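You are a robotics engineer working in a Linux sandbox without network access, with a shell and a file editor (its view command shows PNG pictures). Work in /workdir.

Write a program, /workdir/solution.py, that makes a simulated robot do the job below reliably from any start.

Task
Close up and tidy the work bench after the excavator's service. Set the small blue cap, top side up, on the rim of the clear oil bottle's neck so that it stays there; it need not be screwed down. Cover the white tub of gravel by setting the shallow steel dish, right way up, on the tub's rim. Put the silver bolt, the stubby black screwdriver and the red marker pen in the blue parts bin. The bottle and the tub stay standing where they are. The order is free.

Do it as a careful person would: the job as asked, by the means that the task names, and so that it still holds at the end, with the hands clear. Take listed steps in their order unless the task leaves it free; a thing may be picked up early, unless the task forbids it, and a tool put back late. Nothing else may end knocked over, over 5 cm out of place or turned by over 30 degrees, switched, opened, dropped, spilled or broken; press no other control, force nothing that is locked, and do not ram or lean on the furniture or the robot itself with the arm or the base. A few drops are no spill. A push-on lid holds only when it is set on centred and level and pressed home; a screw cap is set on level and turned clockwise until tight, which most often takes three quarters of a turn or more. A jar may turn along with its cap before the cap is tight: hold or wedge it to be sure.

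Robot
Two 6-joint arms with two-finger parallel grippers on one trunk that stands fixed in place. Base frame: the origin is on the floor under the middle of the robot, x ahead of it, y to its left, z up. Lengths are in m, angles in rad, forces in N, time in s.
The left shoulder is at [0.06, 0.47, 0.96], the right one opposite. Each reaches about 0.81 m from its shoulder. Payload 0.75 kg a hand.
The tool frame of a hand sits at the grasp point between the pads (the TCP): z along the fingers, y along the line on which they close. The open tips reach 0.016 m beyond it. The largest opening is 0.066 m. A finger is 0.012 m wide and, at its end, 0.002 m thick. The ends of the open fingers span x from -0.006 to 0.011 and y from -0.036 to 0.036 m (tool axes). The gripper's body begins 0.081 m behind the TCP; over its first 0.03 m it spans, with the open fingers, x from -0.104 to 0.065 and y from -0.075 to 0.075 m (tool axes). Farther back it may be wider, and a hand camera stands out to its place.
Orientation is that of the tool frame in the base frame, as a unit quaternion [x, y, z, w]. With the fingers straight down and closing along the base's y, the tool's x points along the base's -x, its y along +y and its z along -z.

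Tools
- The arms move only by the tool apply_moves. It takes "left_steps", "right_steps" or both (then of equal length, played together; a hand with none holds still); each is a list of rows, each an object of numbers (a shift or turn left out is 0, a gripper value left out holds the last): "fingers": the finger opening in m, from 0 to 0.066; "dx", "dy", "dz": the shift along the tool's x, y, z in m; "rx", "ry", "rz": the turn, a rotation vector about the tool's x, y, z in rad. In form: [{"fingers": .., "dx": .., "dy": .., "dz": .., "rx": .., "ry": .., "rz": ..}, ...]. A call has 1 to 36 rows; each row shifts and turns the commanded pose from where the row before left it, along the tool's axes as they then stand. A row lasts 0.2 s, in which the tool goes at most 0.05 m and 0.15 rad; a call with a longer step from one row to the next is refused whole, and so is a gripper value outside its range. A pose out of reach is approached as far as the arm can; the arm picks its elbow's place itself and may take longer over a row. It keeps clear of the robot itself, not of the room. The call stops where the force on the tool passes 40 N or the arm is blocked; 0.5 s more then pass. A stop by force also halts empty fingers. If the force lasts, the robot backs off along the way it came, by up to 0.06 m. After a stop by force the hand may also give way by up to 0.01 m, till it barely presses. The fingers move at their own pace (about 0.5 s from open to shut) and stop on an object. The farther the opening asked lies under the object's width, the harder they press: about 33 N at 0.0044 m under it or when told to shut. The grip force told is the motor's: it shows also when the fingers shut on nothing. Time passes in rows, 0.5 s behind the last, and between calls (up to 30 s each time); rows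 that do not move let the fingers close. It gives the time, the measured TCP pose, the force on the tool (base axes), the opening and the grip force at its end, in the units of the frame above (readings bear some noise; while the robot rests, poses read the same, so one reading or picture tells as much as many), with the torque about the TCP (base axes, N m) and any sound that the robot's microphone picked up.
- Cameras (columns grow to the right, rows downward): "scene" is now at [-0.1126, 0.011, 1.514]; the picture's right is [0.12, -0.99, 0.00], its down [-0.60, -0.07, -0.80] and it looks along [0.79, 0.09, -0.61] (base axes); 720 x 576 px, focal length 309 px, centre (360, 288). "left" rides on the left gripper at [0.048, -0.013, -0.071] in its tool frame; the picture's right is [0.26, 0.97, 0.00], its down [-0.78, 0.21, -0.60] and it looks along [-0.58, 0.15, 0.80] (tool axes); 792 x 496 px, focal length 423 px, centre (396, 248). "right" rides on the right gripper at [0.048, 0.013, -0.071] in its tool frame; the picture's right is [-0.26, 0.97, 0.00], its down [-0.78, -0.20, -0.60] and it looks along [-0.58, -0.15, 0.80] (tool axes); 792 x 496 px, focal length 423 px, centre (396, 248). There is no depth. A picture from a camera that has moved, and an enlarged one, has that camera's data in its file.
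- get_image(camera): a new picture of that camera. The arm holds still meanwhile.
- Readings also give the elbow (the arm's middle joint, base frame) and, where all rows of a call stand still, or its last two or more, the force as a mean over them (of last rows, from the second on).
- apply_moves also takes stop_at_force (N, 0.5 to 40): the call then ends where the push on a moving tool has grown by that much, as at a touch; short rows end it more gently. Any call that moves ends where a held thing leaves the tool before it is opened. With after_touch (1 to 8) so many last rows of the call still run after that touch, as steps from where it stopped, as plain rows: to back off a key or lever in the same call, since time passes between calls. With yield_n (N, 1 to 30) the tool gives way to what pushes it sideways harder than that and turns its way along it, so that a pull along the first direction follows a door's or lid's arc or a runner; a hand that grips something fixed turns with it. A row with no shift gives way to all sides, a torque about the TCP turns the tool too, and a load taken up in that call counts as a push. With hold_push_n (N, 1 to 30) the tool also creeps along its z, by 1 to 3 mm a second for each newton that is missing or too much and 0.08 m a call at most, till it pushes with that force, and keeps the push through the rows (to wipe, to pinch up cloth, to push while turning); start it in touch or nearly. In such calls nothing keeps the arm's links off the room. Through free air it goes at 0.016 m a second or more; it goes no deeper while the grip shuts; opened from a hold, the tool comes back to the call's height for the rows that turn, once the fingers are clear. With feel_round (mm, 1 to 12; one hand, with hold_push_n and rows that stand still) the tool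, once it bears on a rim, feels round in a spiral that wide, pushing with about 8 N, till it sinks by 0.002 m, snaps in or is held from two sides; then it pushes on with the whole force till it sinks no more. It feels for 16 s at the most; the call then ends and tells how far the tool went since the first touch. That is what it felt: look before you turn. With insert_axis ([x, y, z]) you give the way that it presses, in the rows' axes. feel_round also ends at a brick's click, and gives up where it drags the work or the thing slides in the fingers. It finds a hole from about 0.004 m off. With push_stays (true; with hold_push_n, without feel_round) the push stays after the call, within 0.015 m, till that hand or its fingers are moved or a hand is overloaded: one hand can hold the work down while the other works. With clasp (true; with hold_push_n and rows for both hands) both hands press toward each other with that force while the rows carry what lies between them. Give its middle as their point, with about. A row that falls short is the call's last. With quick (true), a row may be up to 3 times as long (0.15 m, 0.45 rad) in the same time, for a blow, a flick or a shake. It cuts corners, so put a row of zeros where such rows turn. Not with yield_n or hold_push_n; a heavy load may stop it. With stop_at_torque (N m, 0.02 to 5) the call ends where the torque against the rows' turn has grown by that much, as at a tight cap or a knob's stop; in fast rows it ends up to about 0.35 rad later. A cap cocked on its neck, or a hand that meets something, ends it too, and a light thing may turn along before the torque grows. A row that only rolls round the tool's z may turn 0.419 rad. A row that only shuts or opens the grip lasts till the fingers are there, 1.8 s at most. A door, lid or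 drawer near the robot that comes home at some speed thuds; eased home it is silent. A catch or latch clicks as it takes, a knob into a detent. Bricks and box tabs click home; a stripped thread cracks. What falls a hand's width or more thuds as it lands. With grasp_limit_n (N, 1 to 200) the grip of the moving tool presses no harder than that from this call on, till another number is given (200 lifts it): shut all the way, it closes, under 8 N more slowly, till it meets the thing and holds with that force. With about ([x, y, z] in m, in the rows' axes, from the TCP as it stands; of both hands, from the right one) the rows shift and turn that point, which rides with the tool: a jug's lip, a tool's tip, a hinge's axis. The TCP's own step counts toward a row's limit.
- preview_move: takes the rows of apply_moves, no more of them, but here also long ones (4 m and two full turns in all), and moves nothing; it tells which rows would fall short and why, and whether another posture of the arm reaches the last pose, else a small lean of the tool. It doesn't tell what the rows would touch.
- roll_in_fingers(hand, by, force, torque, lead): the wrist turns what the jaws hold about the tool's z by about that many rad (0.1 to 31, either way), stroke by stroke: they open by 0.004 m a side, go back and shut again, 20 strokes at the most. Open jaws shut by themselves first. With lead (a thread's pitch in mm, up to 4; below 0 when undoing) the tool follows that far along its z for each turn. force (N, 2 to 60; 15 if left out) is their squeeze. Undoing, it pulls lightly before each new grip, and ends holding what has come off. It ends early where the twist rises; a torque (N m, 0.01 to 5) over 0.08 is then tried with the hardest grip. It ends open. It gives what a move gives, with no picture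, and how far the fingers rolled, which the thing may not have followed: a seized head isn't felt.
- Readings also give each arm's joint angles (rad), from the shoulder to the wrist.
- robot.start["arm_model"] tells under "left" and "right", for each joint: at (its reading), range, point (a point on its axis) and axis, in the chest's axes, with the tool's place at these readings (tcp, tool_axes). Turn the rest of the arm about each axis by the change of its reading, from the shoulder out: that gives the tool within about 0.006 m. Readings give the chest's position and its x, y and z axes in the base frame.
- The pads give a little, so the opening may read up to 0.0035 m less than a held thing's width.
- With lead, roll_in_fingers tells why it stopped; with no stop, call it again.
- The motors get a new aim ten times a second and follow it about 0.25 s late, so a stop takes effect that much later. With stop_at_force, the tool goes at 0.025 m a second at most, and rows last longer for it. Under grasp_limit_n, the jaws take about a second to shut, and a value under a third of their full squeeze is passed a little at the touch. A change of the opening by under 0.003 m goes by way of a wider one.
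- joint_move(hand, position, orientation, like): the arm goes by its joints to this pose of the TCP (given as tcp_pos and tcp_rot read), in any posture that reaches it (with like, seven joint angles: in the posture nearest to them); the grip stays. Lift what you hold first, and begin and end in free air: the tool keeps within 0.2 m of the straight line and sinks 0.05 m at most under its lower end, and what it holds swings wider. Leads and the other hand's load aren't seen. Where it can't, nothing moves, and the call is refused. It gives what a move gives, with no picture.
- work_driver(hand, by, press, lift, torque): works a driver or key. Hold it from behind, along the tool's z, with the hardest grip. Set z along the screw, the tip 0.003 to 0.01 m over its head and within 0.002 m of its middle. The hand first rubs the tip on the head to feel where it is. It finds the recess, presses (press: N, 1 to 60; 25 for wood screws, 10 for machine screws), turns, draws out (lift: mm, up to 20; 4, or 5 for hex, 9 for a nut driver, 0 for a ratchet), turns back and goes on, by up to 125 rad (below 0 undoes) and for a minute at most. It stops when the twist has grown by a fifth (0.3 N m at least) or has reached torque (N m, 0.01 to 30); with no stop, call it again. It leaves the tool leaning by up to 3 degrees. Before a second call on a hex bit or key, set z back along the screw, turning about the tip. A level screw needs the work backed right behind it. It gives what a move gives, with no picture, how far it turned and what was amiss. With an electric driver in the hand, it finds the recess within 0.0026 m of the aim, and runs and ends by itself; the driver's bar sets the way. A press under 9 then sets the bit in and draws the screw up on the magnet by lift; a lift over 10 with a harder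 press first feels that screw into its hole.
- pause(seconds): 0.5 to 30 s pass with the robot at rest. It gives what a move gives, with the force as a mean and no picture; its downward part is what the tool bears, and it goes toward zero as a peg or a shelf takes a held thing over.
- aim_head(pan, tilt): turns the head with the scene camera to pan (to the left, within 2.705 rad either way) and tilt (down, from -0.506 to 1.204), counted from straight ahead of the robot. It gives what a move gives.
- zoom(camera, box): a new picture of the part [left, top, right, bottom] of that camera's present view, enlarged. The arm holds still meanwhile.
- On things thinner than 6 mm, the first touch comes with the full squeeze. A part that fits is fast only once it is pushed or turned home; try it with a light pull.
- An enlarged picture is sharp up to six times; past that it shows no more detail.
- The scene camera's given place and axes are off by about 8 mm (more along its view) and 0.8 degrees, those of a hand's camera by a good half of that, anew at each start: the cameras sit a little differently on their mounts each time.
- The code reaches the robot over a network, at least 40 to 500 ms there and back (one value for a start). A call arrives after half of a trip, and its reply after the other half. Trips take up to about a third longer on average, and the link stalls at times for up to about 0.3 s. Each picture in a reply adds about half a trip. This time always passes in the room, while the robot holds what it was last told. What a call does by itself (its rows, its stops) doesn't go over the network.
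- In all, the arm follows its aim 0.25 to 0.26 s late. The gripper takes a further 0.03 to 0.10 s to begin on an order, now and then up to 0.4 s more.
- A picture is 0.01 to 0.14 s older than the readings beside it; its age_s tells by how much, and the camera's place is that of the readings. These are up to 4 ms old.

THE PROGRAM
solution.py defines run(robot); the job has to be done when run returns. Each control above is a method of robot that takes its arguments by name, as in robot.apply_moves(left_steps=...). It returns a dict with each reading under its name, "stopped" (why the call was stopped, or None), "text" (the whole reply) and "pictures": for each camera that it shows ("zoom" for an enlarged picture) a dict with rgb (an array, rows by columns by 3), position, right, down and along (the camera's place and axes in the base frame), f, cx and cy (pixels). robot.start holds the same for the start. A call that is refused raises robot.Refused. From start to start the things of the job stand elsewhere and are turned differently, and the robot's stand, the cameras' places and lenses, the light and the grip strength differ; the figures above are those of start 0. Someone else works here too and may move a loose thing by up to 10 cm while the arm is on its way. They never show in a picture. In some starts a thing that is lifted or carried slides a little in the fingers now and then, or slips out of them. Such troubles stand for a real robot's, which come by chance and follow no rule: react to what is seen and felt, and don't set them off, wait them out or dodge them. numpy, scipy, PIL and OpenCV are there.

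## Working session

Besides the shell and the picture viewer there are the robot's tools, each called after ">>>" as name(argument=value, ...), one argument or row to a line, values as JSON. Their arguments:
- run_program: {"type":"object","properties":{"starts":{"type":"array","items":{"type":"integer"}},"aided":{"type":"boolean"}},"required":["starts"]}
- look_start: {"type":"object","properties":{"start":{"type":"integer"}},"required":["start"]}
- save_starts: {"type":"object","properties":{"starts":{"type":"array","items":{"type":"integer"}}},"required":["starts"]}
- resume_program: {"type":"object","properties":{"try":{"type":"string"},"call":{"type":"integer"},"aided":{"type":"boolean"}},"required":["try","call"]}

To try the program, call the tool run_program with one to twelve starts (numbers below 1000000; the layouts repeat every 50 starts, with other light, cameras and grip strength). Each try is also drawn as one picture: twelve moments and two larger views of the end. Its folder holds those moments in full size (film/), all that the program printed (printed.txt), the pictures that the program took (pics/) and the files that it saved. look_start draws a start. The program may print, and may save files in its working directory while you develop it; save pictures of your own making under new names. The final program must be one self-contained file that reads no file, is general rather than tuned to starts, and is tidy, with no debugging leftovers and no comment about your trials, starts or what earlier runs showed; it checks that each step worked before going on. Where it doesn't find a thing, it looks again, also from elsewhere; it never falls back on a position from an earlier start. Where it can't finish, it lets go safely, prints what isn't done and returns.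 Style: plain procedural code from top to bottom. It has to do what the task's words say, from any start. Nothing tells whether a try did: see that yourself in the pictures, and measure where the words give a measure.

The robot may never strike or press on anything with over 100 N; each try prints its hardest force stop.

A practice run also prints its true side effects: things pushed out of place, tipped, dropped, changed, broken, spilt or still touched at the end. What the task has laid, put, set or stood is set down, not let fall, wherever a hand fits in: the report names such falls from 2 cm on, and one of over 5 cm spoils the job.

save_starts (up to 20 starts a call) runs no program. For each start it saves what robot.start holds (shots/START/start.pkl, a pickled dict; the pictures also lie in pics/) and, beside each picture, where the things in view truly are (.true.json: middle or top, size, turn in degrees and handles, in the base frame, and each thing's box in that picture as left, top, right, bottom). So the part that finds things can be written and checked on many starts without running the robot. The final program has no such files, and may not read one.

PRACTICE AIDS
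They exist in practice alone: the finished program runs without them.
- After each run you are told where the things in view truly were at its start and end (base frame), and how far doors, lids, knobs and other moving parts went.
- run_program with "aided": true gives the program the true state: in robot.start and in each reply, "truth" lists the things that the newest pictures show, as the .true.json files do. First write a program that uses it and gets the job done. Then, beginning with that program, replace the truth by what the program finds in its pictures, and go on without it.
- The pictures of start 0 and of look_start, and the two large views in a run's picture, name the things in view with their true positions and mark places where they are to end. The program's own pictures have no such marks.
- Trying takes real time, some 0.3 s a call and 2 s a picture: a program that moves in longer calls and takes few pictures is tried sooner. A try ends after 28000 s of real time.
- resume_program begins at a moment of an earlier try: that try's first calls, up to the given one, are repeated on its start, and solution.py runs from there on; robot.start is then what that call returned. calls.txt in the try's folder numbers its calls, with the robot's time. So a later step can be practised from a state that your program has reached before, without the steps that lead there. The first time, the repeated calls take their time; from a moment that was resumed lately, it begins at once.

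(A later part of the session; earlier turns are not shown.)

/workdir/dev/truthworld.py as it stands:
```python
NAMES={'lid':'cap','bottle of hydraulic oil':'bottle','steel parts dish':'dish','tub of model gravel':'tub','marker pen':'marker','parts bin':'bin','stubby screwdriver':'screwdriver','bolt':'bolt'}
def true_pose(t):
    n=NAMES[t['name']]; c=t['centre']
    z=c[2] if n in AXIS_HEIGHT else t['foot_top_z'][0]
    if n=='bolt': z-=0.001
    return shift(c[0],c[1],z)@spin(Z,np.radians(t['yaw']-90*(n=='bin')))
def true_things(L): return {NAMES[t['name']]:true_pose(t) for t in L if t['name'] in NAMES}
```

View /tmp/m.png

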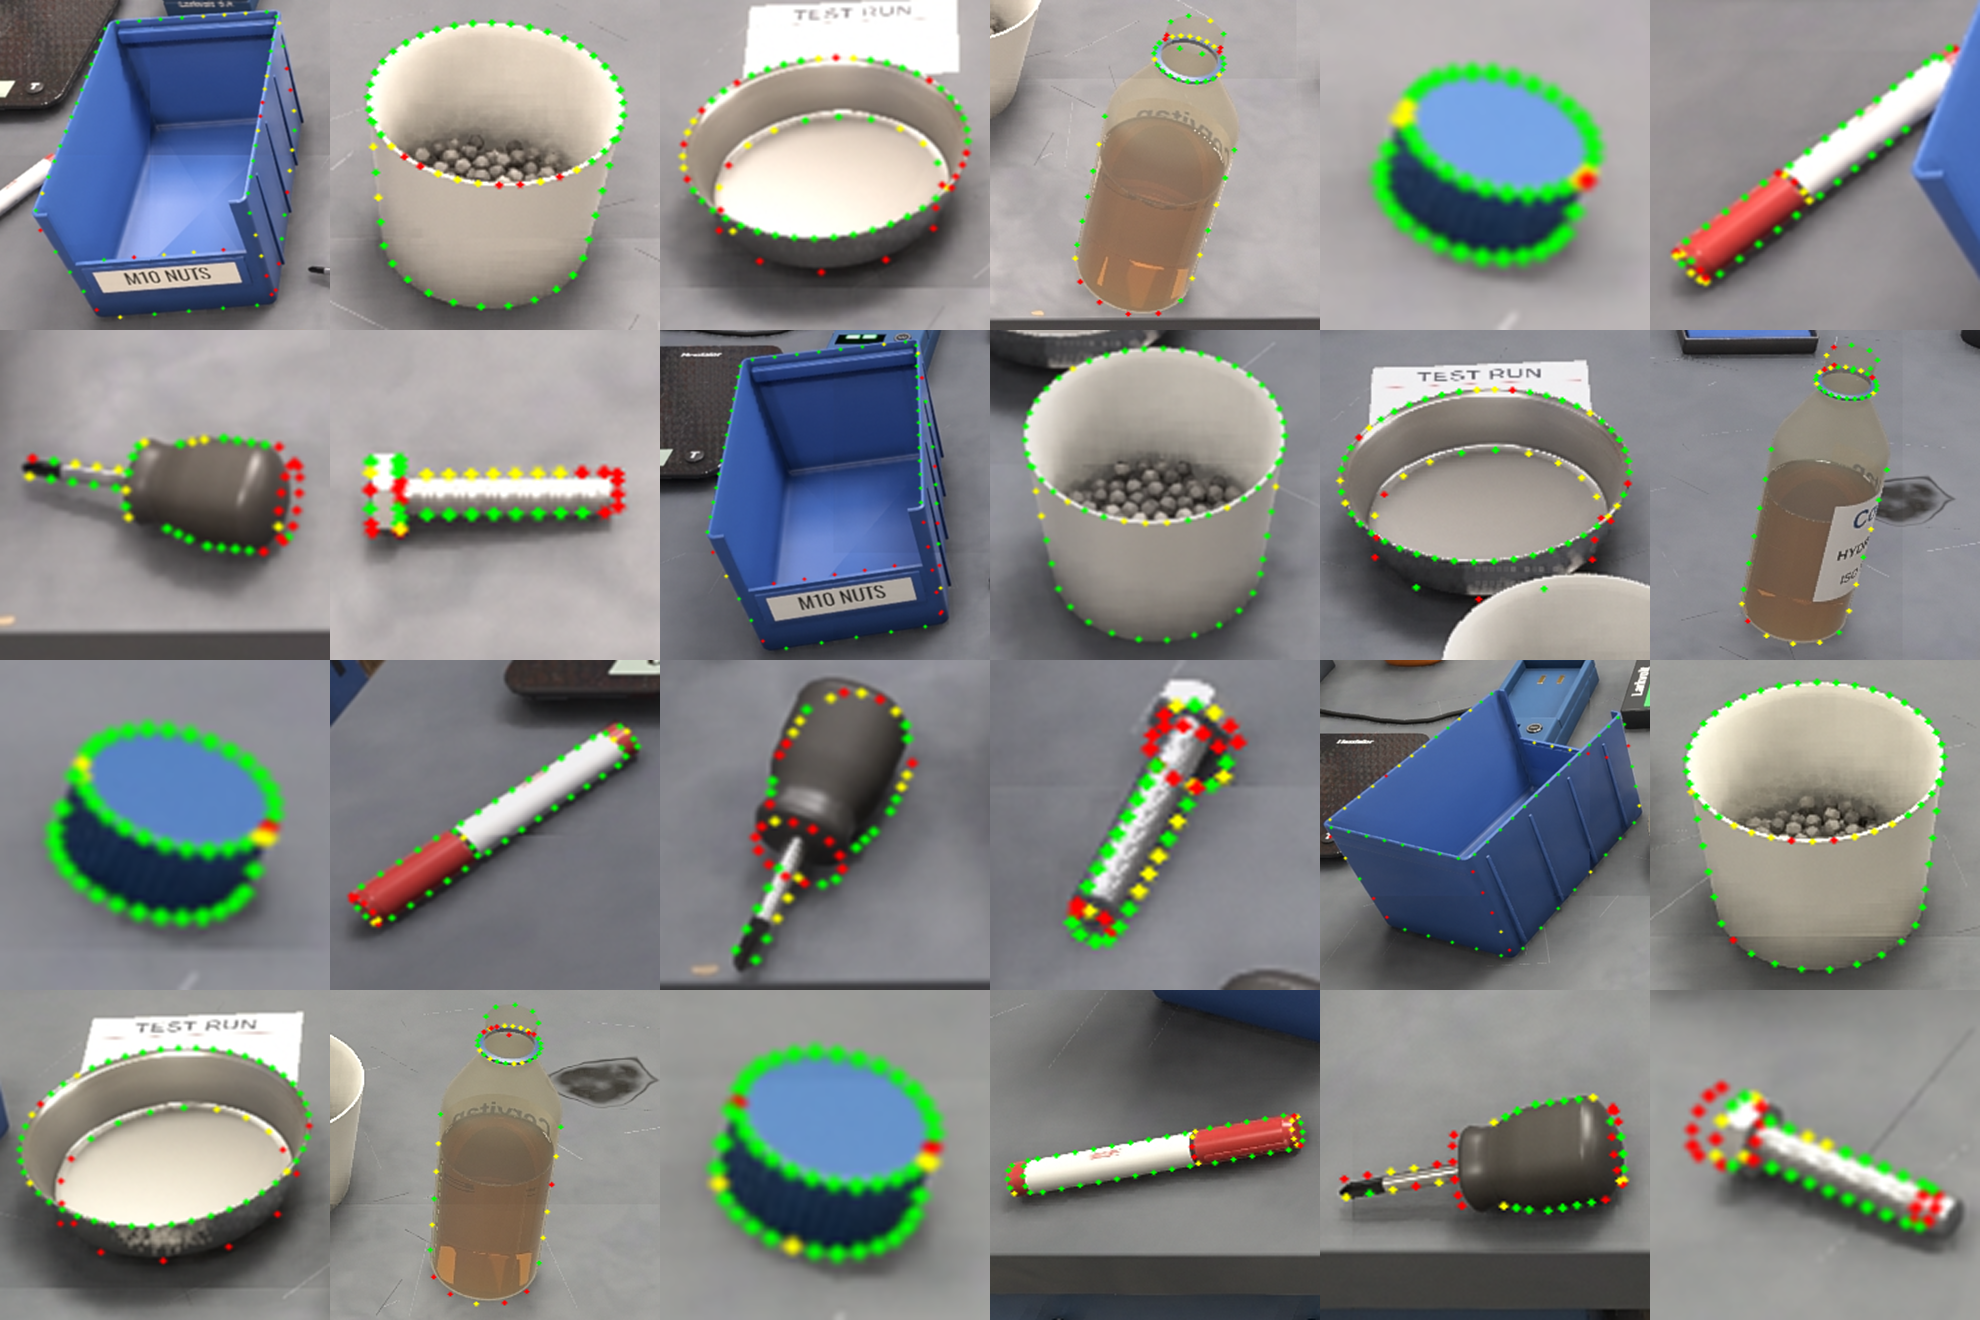

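```bash
cd /workdir; ls dev dev/parts; wc -l dev/parts/*; cat dev/build.sh
```

```text
dev:
anchor.py
anchor2.py
ba.pkl
ba.py
ba2.pkl
binview.py
build.sh
chk0.py
collect.py
errmodel.py
fit1.py
geo.py
handgrid.py
kin.py
lag.py
layouts.py
load.py
loc1.py
ortho1.py
parts
plantest.py
profiles.py
reg.py
sheet.py
survey_design.py
tail_survey.py
tail_truth.py
tips0.py
truthworld.py

dev/parts:
00_head.py
10_geometry.py
20_arm.py
30_calib.py
40_shapes.py
50_see.py
60_plan.py
70_move.py
80_job.py
   22 dev/parts/00_head.py
   76 dev/parts/10_geometry.py
  126 dev/parts/20_arm.py
  155 dev/parts/30_calib.py
  112 dev/parts/40_shapes.py
  203 dev/parts/50_see.py
  113 dev/parts/60_plan.py
   84 dev/parts/70_move.py
   88 dev/parts/80_job.py
  979 total
#!/bin/bash
# usage: build.sh [tail]
cd /workdir/dev
if [ -n "$1" ]; then cat parts/*.py truthworld.py tail_$1.py > ../solution.py; else cat parts/*.py > ../solution.py; fi
python -m py_compile ../solution.py && wc -l ../solution.py; rm -rf ../__pycache__
```

```bash
cd /workdir/dev/parts; cat 00_head.py 10_geometry.py 20_arm.py
```

```text
"""Close up and tidy the work bench: cap on the bottle, dish on the tub, small things in the bin.

Poses are 4 x 4 matrices in the base frame; most helpers also take whole arrays of them.
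"""
from itertools import product
from types import SimpleNamespace

import cv2
import numpy as np
from scipy import ndimage
from scipy.optimize import least_squares
from scipy.spatial.transform import Rotation

X, Y, Z = 0, 1, 2
HANDS = ("left", "right")
BENCH = 0.9


class Setback(Exception):
    """A step did not go as planned; the text says how."""


# ---------------------------------------------------------------- geometry

def shift(x=0.0, y=0.0, z=0.0):
    offset = np.stack(np.broadcast_arrays(x, y, z), -1)
    pose = np.tile(np.eye(4), offset.shape[:-1] + (1, 1))
    pose[..., :3, 3] = offset
    return pose


def spin(axis, angle):
    i, j = (axis + 1) % 3, (axis + 2) % 3
    pose = np.tile(np.eye(4), np.shape(angle) + (1, 1))
    pose[..., i, i] = pose[..., j, j] = np.cos(angle)
    pose[..., j, i] = np.sin(angle)
    pose[..., i, j] = -np.sin(angle)
    return pose


def make_pose(position, rotation):
    pose = shift(*np.moveaxis(np.asarray(position, float), -1, 0))
    pose[..., :3, :3] = rotation.as_matrix()
    return pose


def nudge(step):
    """The pose that shifts by step[:3] and turns by the rotation vector step[3:]."""
    step = np.asarray(step, float)
    return make_pose(step[..., :3], Rotation.from_rotvec(step[..., 3:]))


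def step_between(start, end):
    """The inverse of nudge: what leads from one pose to the other, in the first one's axes."""
    change = np.linalg.inv(start) @ end
    return np.concatenate([change[..., :3, 3], Rotation.from_matrix(change[..., :3, :3]).as_rotvec()], -1)


def carried(pose, points):
    return points @ np.swapaxes(pose[..., :3, :3], -1, -2) + pose[..., None, :3, 3]


def length(vectors):
    return np.sqrt(np.sum(np.square(vectors), -1))


def lattice(*axes):
    return np.stack(np.meshgrid(*axes, indexing="ij"), -1)


def project(view, points):
    local = (points - view.pose[:3, 3]) @ view.pose[:3, :3]
    return view.centre + view.f * local[..., :2] / np.maximum(local[..., 2:], 1e-4)


def sight(view, pixels):
    """The directions of pixels in the camera's own axes."""
    slope = (pixels - view.centre) / view.f
    return np.concatenate([slope, np.ones_like(slope[..., :1])], -1)


def meet_level(camera, directions, height):
    """Where lines of sight from a camera pose meet the level plane at this height."""
    origin = camera[..., None, :3, 3]
    along = carried(camera, directions) - origin
    return origin + along * (height - origin[..., 2:]) / np.minimum(along[..., 2:], -1e-3)


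def sample(image, pixels):
    pixels = np.clip(pixels, -9, 9999).astype(np.float32)
    return cv2.remap(image, pixels[..., 0], pixels[..., 1], cv2.INTER_LINEAR)


def in_frame(view, pixels, margin=2):
    size = np.array(view.rgb.shape[1::-1])
    return np.all((pixels > margin) & (pixels < size - 1 - margin), -1)


# ---------------------------------------------------------------- the arms

SHOULDER = {"left": (0.06, 0.47, 0.96), "right": (0.06, -0.47, 0.96)}
UPPER_ARM, FOREARM, WRIST_TO_TCP = 0.30585, 0.300, 0.1997
JOINT_LOW = np.array([-1.6, -1.2, 0.0, -2.0, 0.3, -2.92])
JOINT_HIGH = np.array([1.6, 1.36, 2.6, 2.0, 2.1, 2.92])
DOWN = spin(Y, np.pi)
FULL_GAP = 0.066
# Friction leaves a joint this far from its command after it has turned backward or forward.
JOINT_LAG = np.array([[2.5, 35, 13, 2.5, 5, 2.5], [-2.5, 3, -2, -2.5, 0, -2.5]]) / 1000


def arm_frames(hand, joints):
    """The poses of the elbow, the wrist and the tool."""
    waist, shoulder, elbow, twist, bend, roll = np.moveaxis(joints, -1, 0)
    upper = shift(*SHOULDER[hand]) @ spin(Z, waist) @ spin(Y, shoulder) @ shift(z=UPPER_ARM)
    fore = upper @ spin(Y, elbow) @ shift(z=FOREARM)
    return upper, fore, fore @ spin(Z, twist) @ spin(Y, bend) @ spin(Z, roll) @ shift(z=WRIST_TO_TCP)


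def wrist_offset(hand, tool):
    return tool[..., :3, 3] - WRIST_TO_TCP * tool[..., :3, Z] - SHOULDER[hand]


def arm_joints(hand, tool):
    """The joint angles, elbow up, that bring the tool to this pose or as near as they can."""
    wrist = wrist_offset(hand, tool)
    cosine = (length(wrist) ** 2 - UPPER_ARM ** 2 - FOREARM ** 2) / (2 * UPPER_ARM * FOREARM)
    elbow = np.arccos(np.clip(cosine, -1, 1))
    shoulder = (np.arctan2(length(wrist[..., :2]), wrist[..., Z])
                - np.arctan2(FOREARM * np.sin(elbow), UPPER_ARM + FOREARM * np.cos(elbow)))
    waist = np.arctan2(wrist[..., Y], wrist[..., X])
    rest = spin(Y, -shoulder - elbow) @ spin(Z, -waist) @ tool
    return np.stack([waist, shoulder, elbow, np.arctan2(rest[..., 1, 2], rest[..., 0, 2]),
                     np.arccos(np.clip(rest[..., 2, 2], -1, 1)),
                     np.arctan2(rest[..., 2, 1], -rest[..., 2, 0])], -1)


def true_tool(arm, joints):
    """Where the tool really is at these joint readings, by the arm's calibrated errors."""
    return shift(*arm.error[6:9]) @ arm_frames(arm.hand, joints + arm.error[:6])[2]


def joints_for(arm, tool):
    """The joint readings at which the tool really is at this pose."""
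    return arm_joints(arm.hand, shift(*-arm.error[6:9]) @ tool) - arm.error[:6]


def tool_now(arm):
    return true_tool(arm, arm.joints)


def read_tool(reply, hand):
    return make_pose(reply[hand + "_tcp_pos"], Rotation.from_quat(reply[hand + "_tcp_rot"]))


def new_arm(hand, start):
    tool = read_tool(start, hand)
    joints = arm_joints(hand, tool)
    return SimpleNamespace(hand=hand, joints=joints, command=joints, lag=JOINT_LAG.copy(),
                           gap=start[hand + "_finger_gap"], error=np.zeros(15), sightings=[],
                           mount=np.linalg.inv(tool) @ new_view(start["pictures"][hand]).pose,
                           load=None, load_pose=None)


def play(world, arm, rows):
    """Send rows to one arm and take in the readings."""
    reply = world.robot.apply_moves(**{arm.hand + "_steps": rows})
    arm.joints = arm_joints(arm.hand, read_tool(reply, arm.hand))
    arm.gap = reply[arm.hand + "_finger_gap"]
    if reply["stopped"]:
        arm.command = arm.joints
        raise Setback(f"the {arm.hand} arm was stopped: {reply['stopped']}")


def follow(world, arm, path, speed=0.12, trust=1.0):
    """Move through these joint readings, leading each joint by its lag in its way of turning."""
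    commands, heading, last = [arm.command], np.zeros(6), arm.joints
    for joints in path:
        heading = np.where(np.abs(joints - last) > 3e-4, np.sign(joints - last), heading)
        lead = arm.joints - arm.command
        lead = lead + trust * np.where(heading > 0, np.minimum(arm.lag[1] - lead, 0),
                                       np.maximum(arm.lag[0] - lead, 0) * (heading < 0))
        commands.append(joints - lead)
        last = joints
    commands = np.array(commands)
    tools = arm_frames(arm.hand, commands)[2]
    steps = step_between(tools[:-1], tools[1:])
    sizes = [length(steps[:, :3]), 0.35 * length(steps[:, 3:]), 0.3 * length(np.diff(commands, axis=0))]
    travel = np.r_[0, np.cumsum(np.max(sizes, 0) + 1e-9)]
    count = int(travel[-1] / (0.2 * speed)) + 1
    shares = np.ones(count) if count < 4 else np.r_[0.3, 0.7, np.ones(count - 2), 0.7, 0.3]
    marks = np.r_[0, np.cumsum(shares)] * travel[-1] / count
    tools = arm_frames(arm.hand, np.stack([np.interp(marks, travel, column) for column in commands.T], -1))[2]
    rows = [dict(zip(("dx", "dy", "dz", "rx", "ry", "rz"), step))
            for step in step_between(tools[:-1], tools[1:]).tolist()]
    before = arm.joints
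    for first in range(0, len(rows), 36):
        play(world, arm, rows[first:first + 36])
    arm.command = commands[-1]
    for joint in np.flatnonzero((heading != 0) & (np.abs(arm.joints - before) > 0.004)):
        side = int(heading[joint] > 0)
        usual = JOINT_LAG[side, joint]
        arm.lag[side, joint] = np.clip(arm.joints[joint] - arm.command[joint], usual - 0.015, usual + 0.015)


def straight(arm, start, end):
    """The joint readings along a straight line between two tool poses."""
    step = step_between(start, end)
    count = int(max(length(step[:3]) / 0.006, length(step[3:]) / 0.04)) + 1
    return joints_for(arm, start @ nudge(np.linspace(0, 1, count + 1)[1:, None] * step))


def settle(world, arm, tool, within=0.0008):
    """Bring the tool to a pose close by, and correct it until the readings agree."""
    for attempt in range(5):
        miss = step_between(tool_now(arm), tool)
        if length(miss[:3]) < within and length(miss[3:]) < 0.02:
            return
        follow(world, arm, straight(arm, tool_now(arm), tool), 0.04, 0.9 if attempt else 1.0)


def set_fingers(world, arm, gap):
    play(world, arm, [{"fingers": float(gap)}])
```

```bash
cd /workdir/dev/parts; cat 30_calib.py 40_shapes.py
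```

```text
# ---------------------------------------------------------------- cameras and calibration
# The given places of the cameras and the arms' readings are off by up to centimetres. The cloudy
# pattern of the bench top is matched between the scene camera and the hand cameras, and those
# errors are solved for.

MAP_STEP = 0.0015
MAP_GRID = lattice(np.arange(0.15, 0.95, MAP_STEP), np.arange(-0.85, 0.85, MAP_STEP), BENCH)[:, :, 0]
PATCH = 12
MATCHES_KEPT = 48
SCENE_SPREAD = np.repeat([0.008, 0.014], 3)
# An arm's errors: six joint offsets, the shift of its base, the shift and turn of its camera.
ARM_SPREAD = np.r_[0.012, 0.006, 0.006, np.repeat([0.035, 0.005], 3), 0.003, 0.003, 0.008, np.full(3, 0.006)]


def new_view(picture):
    axes = np.array([picture["right"], picture["down"], picture["along"]], float).T
    return SimpleNamespace(rgb=picture["rgb"], f=picture["f"], arm=None,
                           centre=np.array([picture["cx"], picture["cy"]]) - 0.5,
                           pose=make_pose(picture["position"], Rotation.from_matrix(axes)))


def scene_camera(world):
    return world.scene_given @ nudge(world.scene_error)


def hand_camera(arm, joints):
    return true_tool(arm, joints) @ arm.mount @ nudge(arm.error[9:])


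def shows_bench(view, points):
    near = length(points - view.pose[:3, 3]) < 3.5 * (view.pose[2, 3] - BENCH)
    return near & in_frame(view, project(view, points))


def bench_pattern(view, grid):
    """The fine pattern of the bare bench top at the grid's points, and where the view shows it."""
    bare = shows_bench(view, grid)
    blur = max(0.4 * view.f * MAP_STEP / np.median(length(grid[bare] - view.pose[:3, 3])), 0.3)
    colour = np.log(sample(cv2.GaussianBlur(view.rgb.astype(np.float32), (0, 0), blur), project(view, grid)) + 5)
    light = colour.mean(-1)
    slope = np.hypot(*np.gradient(cv2.GaussianBlur(light, (0, 0), 1.0)))
    bare &= (light > np.log(50)) & (light < np.log(250)) & (slope < 0.02)
    bare &= np.abs(colour[..., 2] - colour[..., 0] - 0.1) < 0.35
    bare = cv2.erode(bare.astype(np.float32), np.ones((5, 5)))

    def local_mean(values, size):
        return cv2.GaussianBlur(values * bare, (0, 0), size) / (cv2.GaussianBlur(bare, (0, 0), size) + 1e-6)

    pattern = (local_mean(light, 0.8) - local_mean(light, 3)) * bare
    return pattern / (np.sqrt(local_mean(pattern ** 2, 5)) + 1e-3), bare


def peak_offset(before, peak, after):
    return 0.5 * (before - after) / np.minimum(before - 2 * peak + after, -1e-9)


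def mapped_to_bench(world, points):
    """The map is drawn by the scene camera's given pose; this is where its points really lie."""
    return meet_level(scene_camera(world), carried(np.linalg.inv(world.scene_given), points), BENCH)


def match_bench(world, view, reach):
    """Lines of sight of a hand view, each with the point of the bench map that it shows."""
    shown = np.argwhere(shows_bench(view, mapped_to_bench(world, MAP_GRID[::8, ::8]))) * 8
    if len(shown) < 60:
        return None
    low, high = shown.min(0), shown.max(0)
    grid = mapped_to_bench(world, MAP_GRID[low[0]:high[0] + 1, low[1]:high[1] + 1])
    pattern, bare = bench_pattern(view, grid)
    bench_map = np.pad(world.bench_map, reach)[low[0]:, low[1]:]
    stride = int(np.clip(np.sqrt(bare.sum() / 350), 5, 20))
    cover = cv2.blur(bare, (2 * PATCH, 2 * PATCH))[PATCH:-PATCH:stride, PATCH:-PATCH:stride]
    cells, found = [], []
    for i, j in np.argwhere(cover > 0.65) * stride:
        patch = pattern[i:i + 2 * PATCH, j:j + 2 * PATCH]
        area = bench_map[i:i + 2 * (PATCH + reach), j:j + 2 * (PATCH + reach)]
        score = cv2.matchTemplate(area, patch, cv2.TM_CCORR) / (np.sum(patch ** 2) + 1e-6)
        a, b = np.unravel_index(score.argmax(), score.shape)
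        if score[a, b] > 0.3 and 0 < min(a, b) and max(a, b) < 2 * reach:
            cells.append((i + PATCH, j + PATCH))
            found.append((i + PATCH - reach + a + peak_offset(*score[a - 1:a + 2, b]),
                          j + PATCH - reach + b + peak_offset(*score[a, b - 1:b + 2])))
    if len(cells) < 20:
        return None
    cells, found = np.array(cells), np.array(found)
    agree = np.flatnonzero(cv2.findHomography(cells.astype(float), found, cv2.RANSAC, 1.5, maxIters=5000)[1])
    if len(agree) < max(20, (0.5 if reach < PATCH else 0.12) * len(cells)):
        return None
    kept = agree[np.linspace(0, len(agree) - 1, MATCHES_KEPT).astype(int)]
    return SimpleNamespace(joints=view.joints, weight=min(np.sqrt(len(agree)) * stride / 140, 1),
                           directions=sight(view, project(view, grid[tuple(cells[kept].T)])),
                           points=MAP_GRID[low[0], low[1], :2] + found[kept] * MAP_STEP)


def calibrate(world, arms, with_scene=False):
    """Fit the errors of these arms, and maybe of the scene camera, to all bench matches so far."""
    data = [{key: np.array([vars(seen)[key] for seen in arm.sightings])
             for key in ("joints", "directions", "points", "weight")} for arm in arms]
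    spread = np.concatenate([ARM_SPREAD] * len(arms) + [SCENE_SPREAD] * with_scene)

    def misfit(scaled):
        errors = scaled * spread
        if with_scene:
            world.scene_error = errors[-6:]
        parts = [scaled]
        for index, (arm, seen) in enumerate(zip(arms, data)):
            arm.error = errors[15 * index:15 * index + 15]
            points = meet_level(hand_camera(arm, seen["joints"]), seen["directions"], BENCH)
            mapped = meet_level(world.scene_given, carried(np.linalg.inv(scene_camera(world)), points), BENCH)
            miss = (mapped[..., :2] - seen["points"]) / 0.001
            tamed = miss / (1 + length(miss)[..., None] ** 2) ** 0.25
            parts.append((tamed * seen["weight"][:, None, None]).ravel())
        return np.concatenate(parts)

    start = np.concatenate([arm.error for arm in arms] + [world.scene_error] * with_scene)
    misfit(least_squares(misfit, start / spread, ftol=1e-4, max_nfev=25).x)


def register(world, view, reach):
    """Match a hand view to the bench map and refine its arm's calibration by it."""
    view.pose = hand_camera(view.arm, view.joints)
    seen = match_bench(world, view, reach)
    if seen is not None:
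        view.arm.sightings = [old for old in view.arm.sightings if old.joints is not view.joints] + [seen]
        calibrate(world, [view.arm])
        view.pose = hand_camera(view.arm, view.joints)


def hand_view(world, arm):
    view = new_view(world.robot.get_image(camera=arm.hand)["pictures"][arm.hand])
    view.arm, view.gap = arm, arm.gap
    view.joints = arm.joints = arm_joints(arm.hand, view.pose @ np.linalg.inv(arm.mount))
    view.pose = hand_camera(arm, view.joints)
    return view


def scene_view(world, box):
    view = new_view(world.robot.zoom(camera="scene", box=[float(side) for side in box])["pictures"]["zoom"])
    if world.scene_given is None:
        world.scene_given = view.pose
    view.pose = scene_camera(world)
    return view


def bench_view(world):
    """The whole bench from the scene camera, put together from six enlarged pictures."""
    rows, columns = world.robot.start["pictures"]["scene"]["rgb"].shape[:2]
    width, height = columns / 3, rows / 3
    tiles = [[scene_view(world, (i * width, (j + 0.5) * height, (i + 1) * width, (j + 1.5) * height))
              for i in range(3)] for j in range(2)]
    view = tiles[0][0]
    view.rgb = np.vstack([np.hstack([tile.rgb for tile in row]) for row in tiles])
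    return view


# ---------------------------------------------------------------- shapes and clearances
# A thing's frame has z up. It lies in the middle of the underside, or for the three long things
# in the middle of the axis, with x along it.

CAP_RADIUS, CAP_HEIGHT = 0.017, 0.016
DISH_RADIUS, DISH_HEIGHT, DISH_FLARE = 0.0747, 0.042, 0.28
TUB_RADIUS, TUB_HEIGHT = 0.05825, 0.085
BOTTLE_HEIGHT = 0.188
BIN_HALF, BIN_HEIGHT, BIN_FLOOR = np.array([0.117, 0.075]), 0.125, 0.005
# Upright prisms: half length, half width, corner radius, top.
PRISMS = {"cap": [(CAP_RADIUS, CAP_RADIUS, CAP_RADIUS, CAP_HEIGHT)],
          "dish": [(DISH_RADIUS, DISH_RADIUS, DISH_RADIUS, DISH_HEIGHT)],
          "tub": [(TUB_RADIUS, TUB_RADIUS, TUB_RADIUS, TUB_HEIGHT)],
          "bottle": [(0.034, 0.034, 0.034, 0.16), (0.017, 0.017, 0.017, BOTTLE_HEIGHT)],
          "bin": [(*BIN_HALF, 0.003, BIN_HEIGHT)],
          "marker": [(0.0675, 0.009, 0.003, 0.009)],
          "screwdriver": [(0.0475, 0.005, 0.003, 0.003), (0.04, 0.018, 0.012, 0.017)],
          "bolt": [(0.029, 0.007, 0.003, 0.008)]}
AXIS_HEIGHT = {"marker": 0.009, "screwdriver": 0.016, "bolt": 0.008}


def ring(radius, height, count=24):
    return spin(Z, np.linspace(0, 2 * np.pi, count, endpoint=False))[:, :3, X] * radius + [0, 0, height]


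def rod(*sections):
    """Points round an axis along x, from pairs of place and radius."""
    return np.vstack([ring(radius, place, 8)[:, ::-1] for place, radius in sections])


def block(low, high, step=0.02):
    axes = [np.linspace(a, b, int(np.ceil((b - a) / step - 0.4)) + 1) for a, b in zip(low, high)]
    return lattice(*axes).reshape(-1, 3)


HULLS = {"cap": np.vstack([ring(CAP_RADIUS, 0, 8), ring(CAP_RADIUS, CAP_HEIGHT, 8)]),
         "dish": np.vstack([ring(0.063, 0), ring(0.03, 0, 8), ring(DISH_RADIUS, DISH_HEIGHT)]),
         "marker": rod((-0.0675, 0.008), (-0.02, 0.0085), (0.02, 0.009), (0.0675, 0.009)),
         "screwdriver": rod((-0.0475, 0.012), (-0.04, 0.017), (-0.02, 0.017), (0.004, 0.014), (0.0475, 0.003)),
         "bolt": rod((-0.029, 0.009), (-0.022, 0.009), (0.029, 0.005))}
PAD_MIDDLE, TIP = 0.0025, 0.016
FINGER = np.array([(x, y, z) for z in (TIP, 0.003, -0.012, -0.027, -0.042, -0.058)
                   for x in (np.interp(z, (-0.05, TIP), (-0.029, -0.004)), np.interp(z, (-0.05, TIP), (0.033, 0.009)))
                   for y in (0, np.interp(z, (-0.04, TIP), (0.027, 0.003)))])
HAND_PARTS = [block((-0.03, -0.075, -0.1), (0.03, 0.075, -0.073)),
              block((0.043, -0.03, -0.095), (0.065, 0.03, -0.068)),
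              block((-0.104, -0.024, -0.141), (-0.052, 0.024, -0.1)),
              block((-0.028, -0.028, -0.22), (0.028, 0.028, -0.125), 0.045)]
LINK = np.vstack([ring(0.035, height, 4) for height in np.linspace(0.06, FOREARM, 6)])


def hand_points(gap):
    finger = FINGER + [0, gap / 2, 0]
    return np.vstack([finger, finger * [1, -1, 1], *HAND_PARTS])


def over_bin(world, tool, margin=0.0):
    local = carried(np.linalg.inv(world.things["bin"]), tool[..., None, :3, 3])[..., 0, :2]
    return np.all(np.abs(local) < BIN_HALF + margin, -1)


def prism_distance(local, half_length, half_width, radius, top):
    a, b = np.abs(local[..., X]) - (half_length - radius), np.abs(local[..., Y]) - (half_width - radius)
    beside = np.hypot(np.maximum(a, 0), np.maximum(b, 0)) + np.minimum(np.maximum(a, b), 0) - radius
    return edge_distance(beside, local[..., Z] - top)


def edge_distance(beside, above):
    return np.hypot(np.maximum(beside, 0), np.maximum(above, 0)) + np.minimum(np.maximum(beside, above), 0)


def clearance(world, points, ignore=(), inside_bin=False):
    """The least distance of each set of points from the things; below zero inside one of them."""
    points = points.astype(np.float32)
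    least = np.full(points.shape[:-2], 0.2)
    for name, pose in world.things.items():
        if name in ignore:
            continue
        local = carried(np.linalg.inv(pose).astype(np.float32), points)
        if name == "bin" and inside_bin:
            inward = np.minimum(BIN_HALF[X] - 0.012 - np.abs(local[..., X]),
                                BIN_HALF[Y] - 0.003 - np.abs(local[..., Y]))
            taper = 0.055 * np.clip(BIN_HEIGHT - local[..., Z], 0, None)
            distances = [edge_distance(inward - taper, local[..., Z] - BIN_HEIGHT)]
        else:
            distances = [prism_distance(local, *prism) for prism in PRISMS[name]]
        for distance in distances:
            least = np.minimum(least, distance.min(-1))
    return least


def strains(world, arm, tool, gap, load=None, load_pose=None, ignore=(), inside_bin=False, room=0.02):
    """How hard a tool pose is in several respects: 0 is at ease, 1 is the limit."""
    joints = joints_for(arm, tool)
    reach = length(wrist_offset(arm.hand, shift(*-arm.error[6:9]) @ tool))
    points = np.concatenate([carried(tool, hand_points(gap)),
                             carried(arm_frames(arm.hand, joints)[1] @ shift(z=-FOREARM), LINK)], -2)
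    ignore = (load, *ignore)
    terms = [(reach - 0.545) / 0.048,
             1 - np.minimum(joints - JOINT_LOW, JOINT_HIGH - joints).min(-1) / 0.15,
             1 - (clearance(world, points, ignore, inside_bin) - 0.003) / room,
             1 - (points[..., 2 * len(FINGER):, Z].min(-1) - BENCH - 0.025) / 0.03]
    if load:
        held = carried(tool @ load_pose, HULLS[load])
        terms.append(1 - clearance(world, held, ignore, inside_bin) / (0.6 * room))
    return np.maximum(np.stack(terms, -1), 0)


def cost_of(terms):
    return np.sum(np.minimum(terms, 1) ** 2 + 20 * np.maximum(terms - 1, 0), -1)
```

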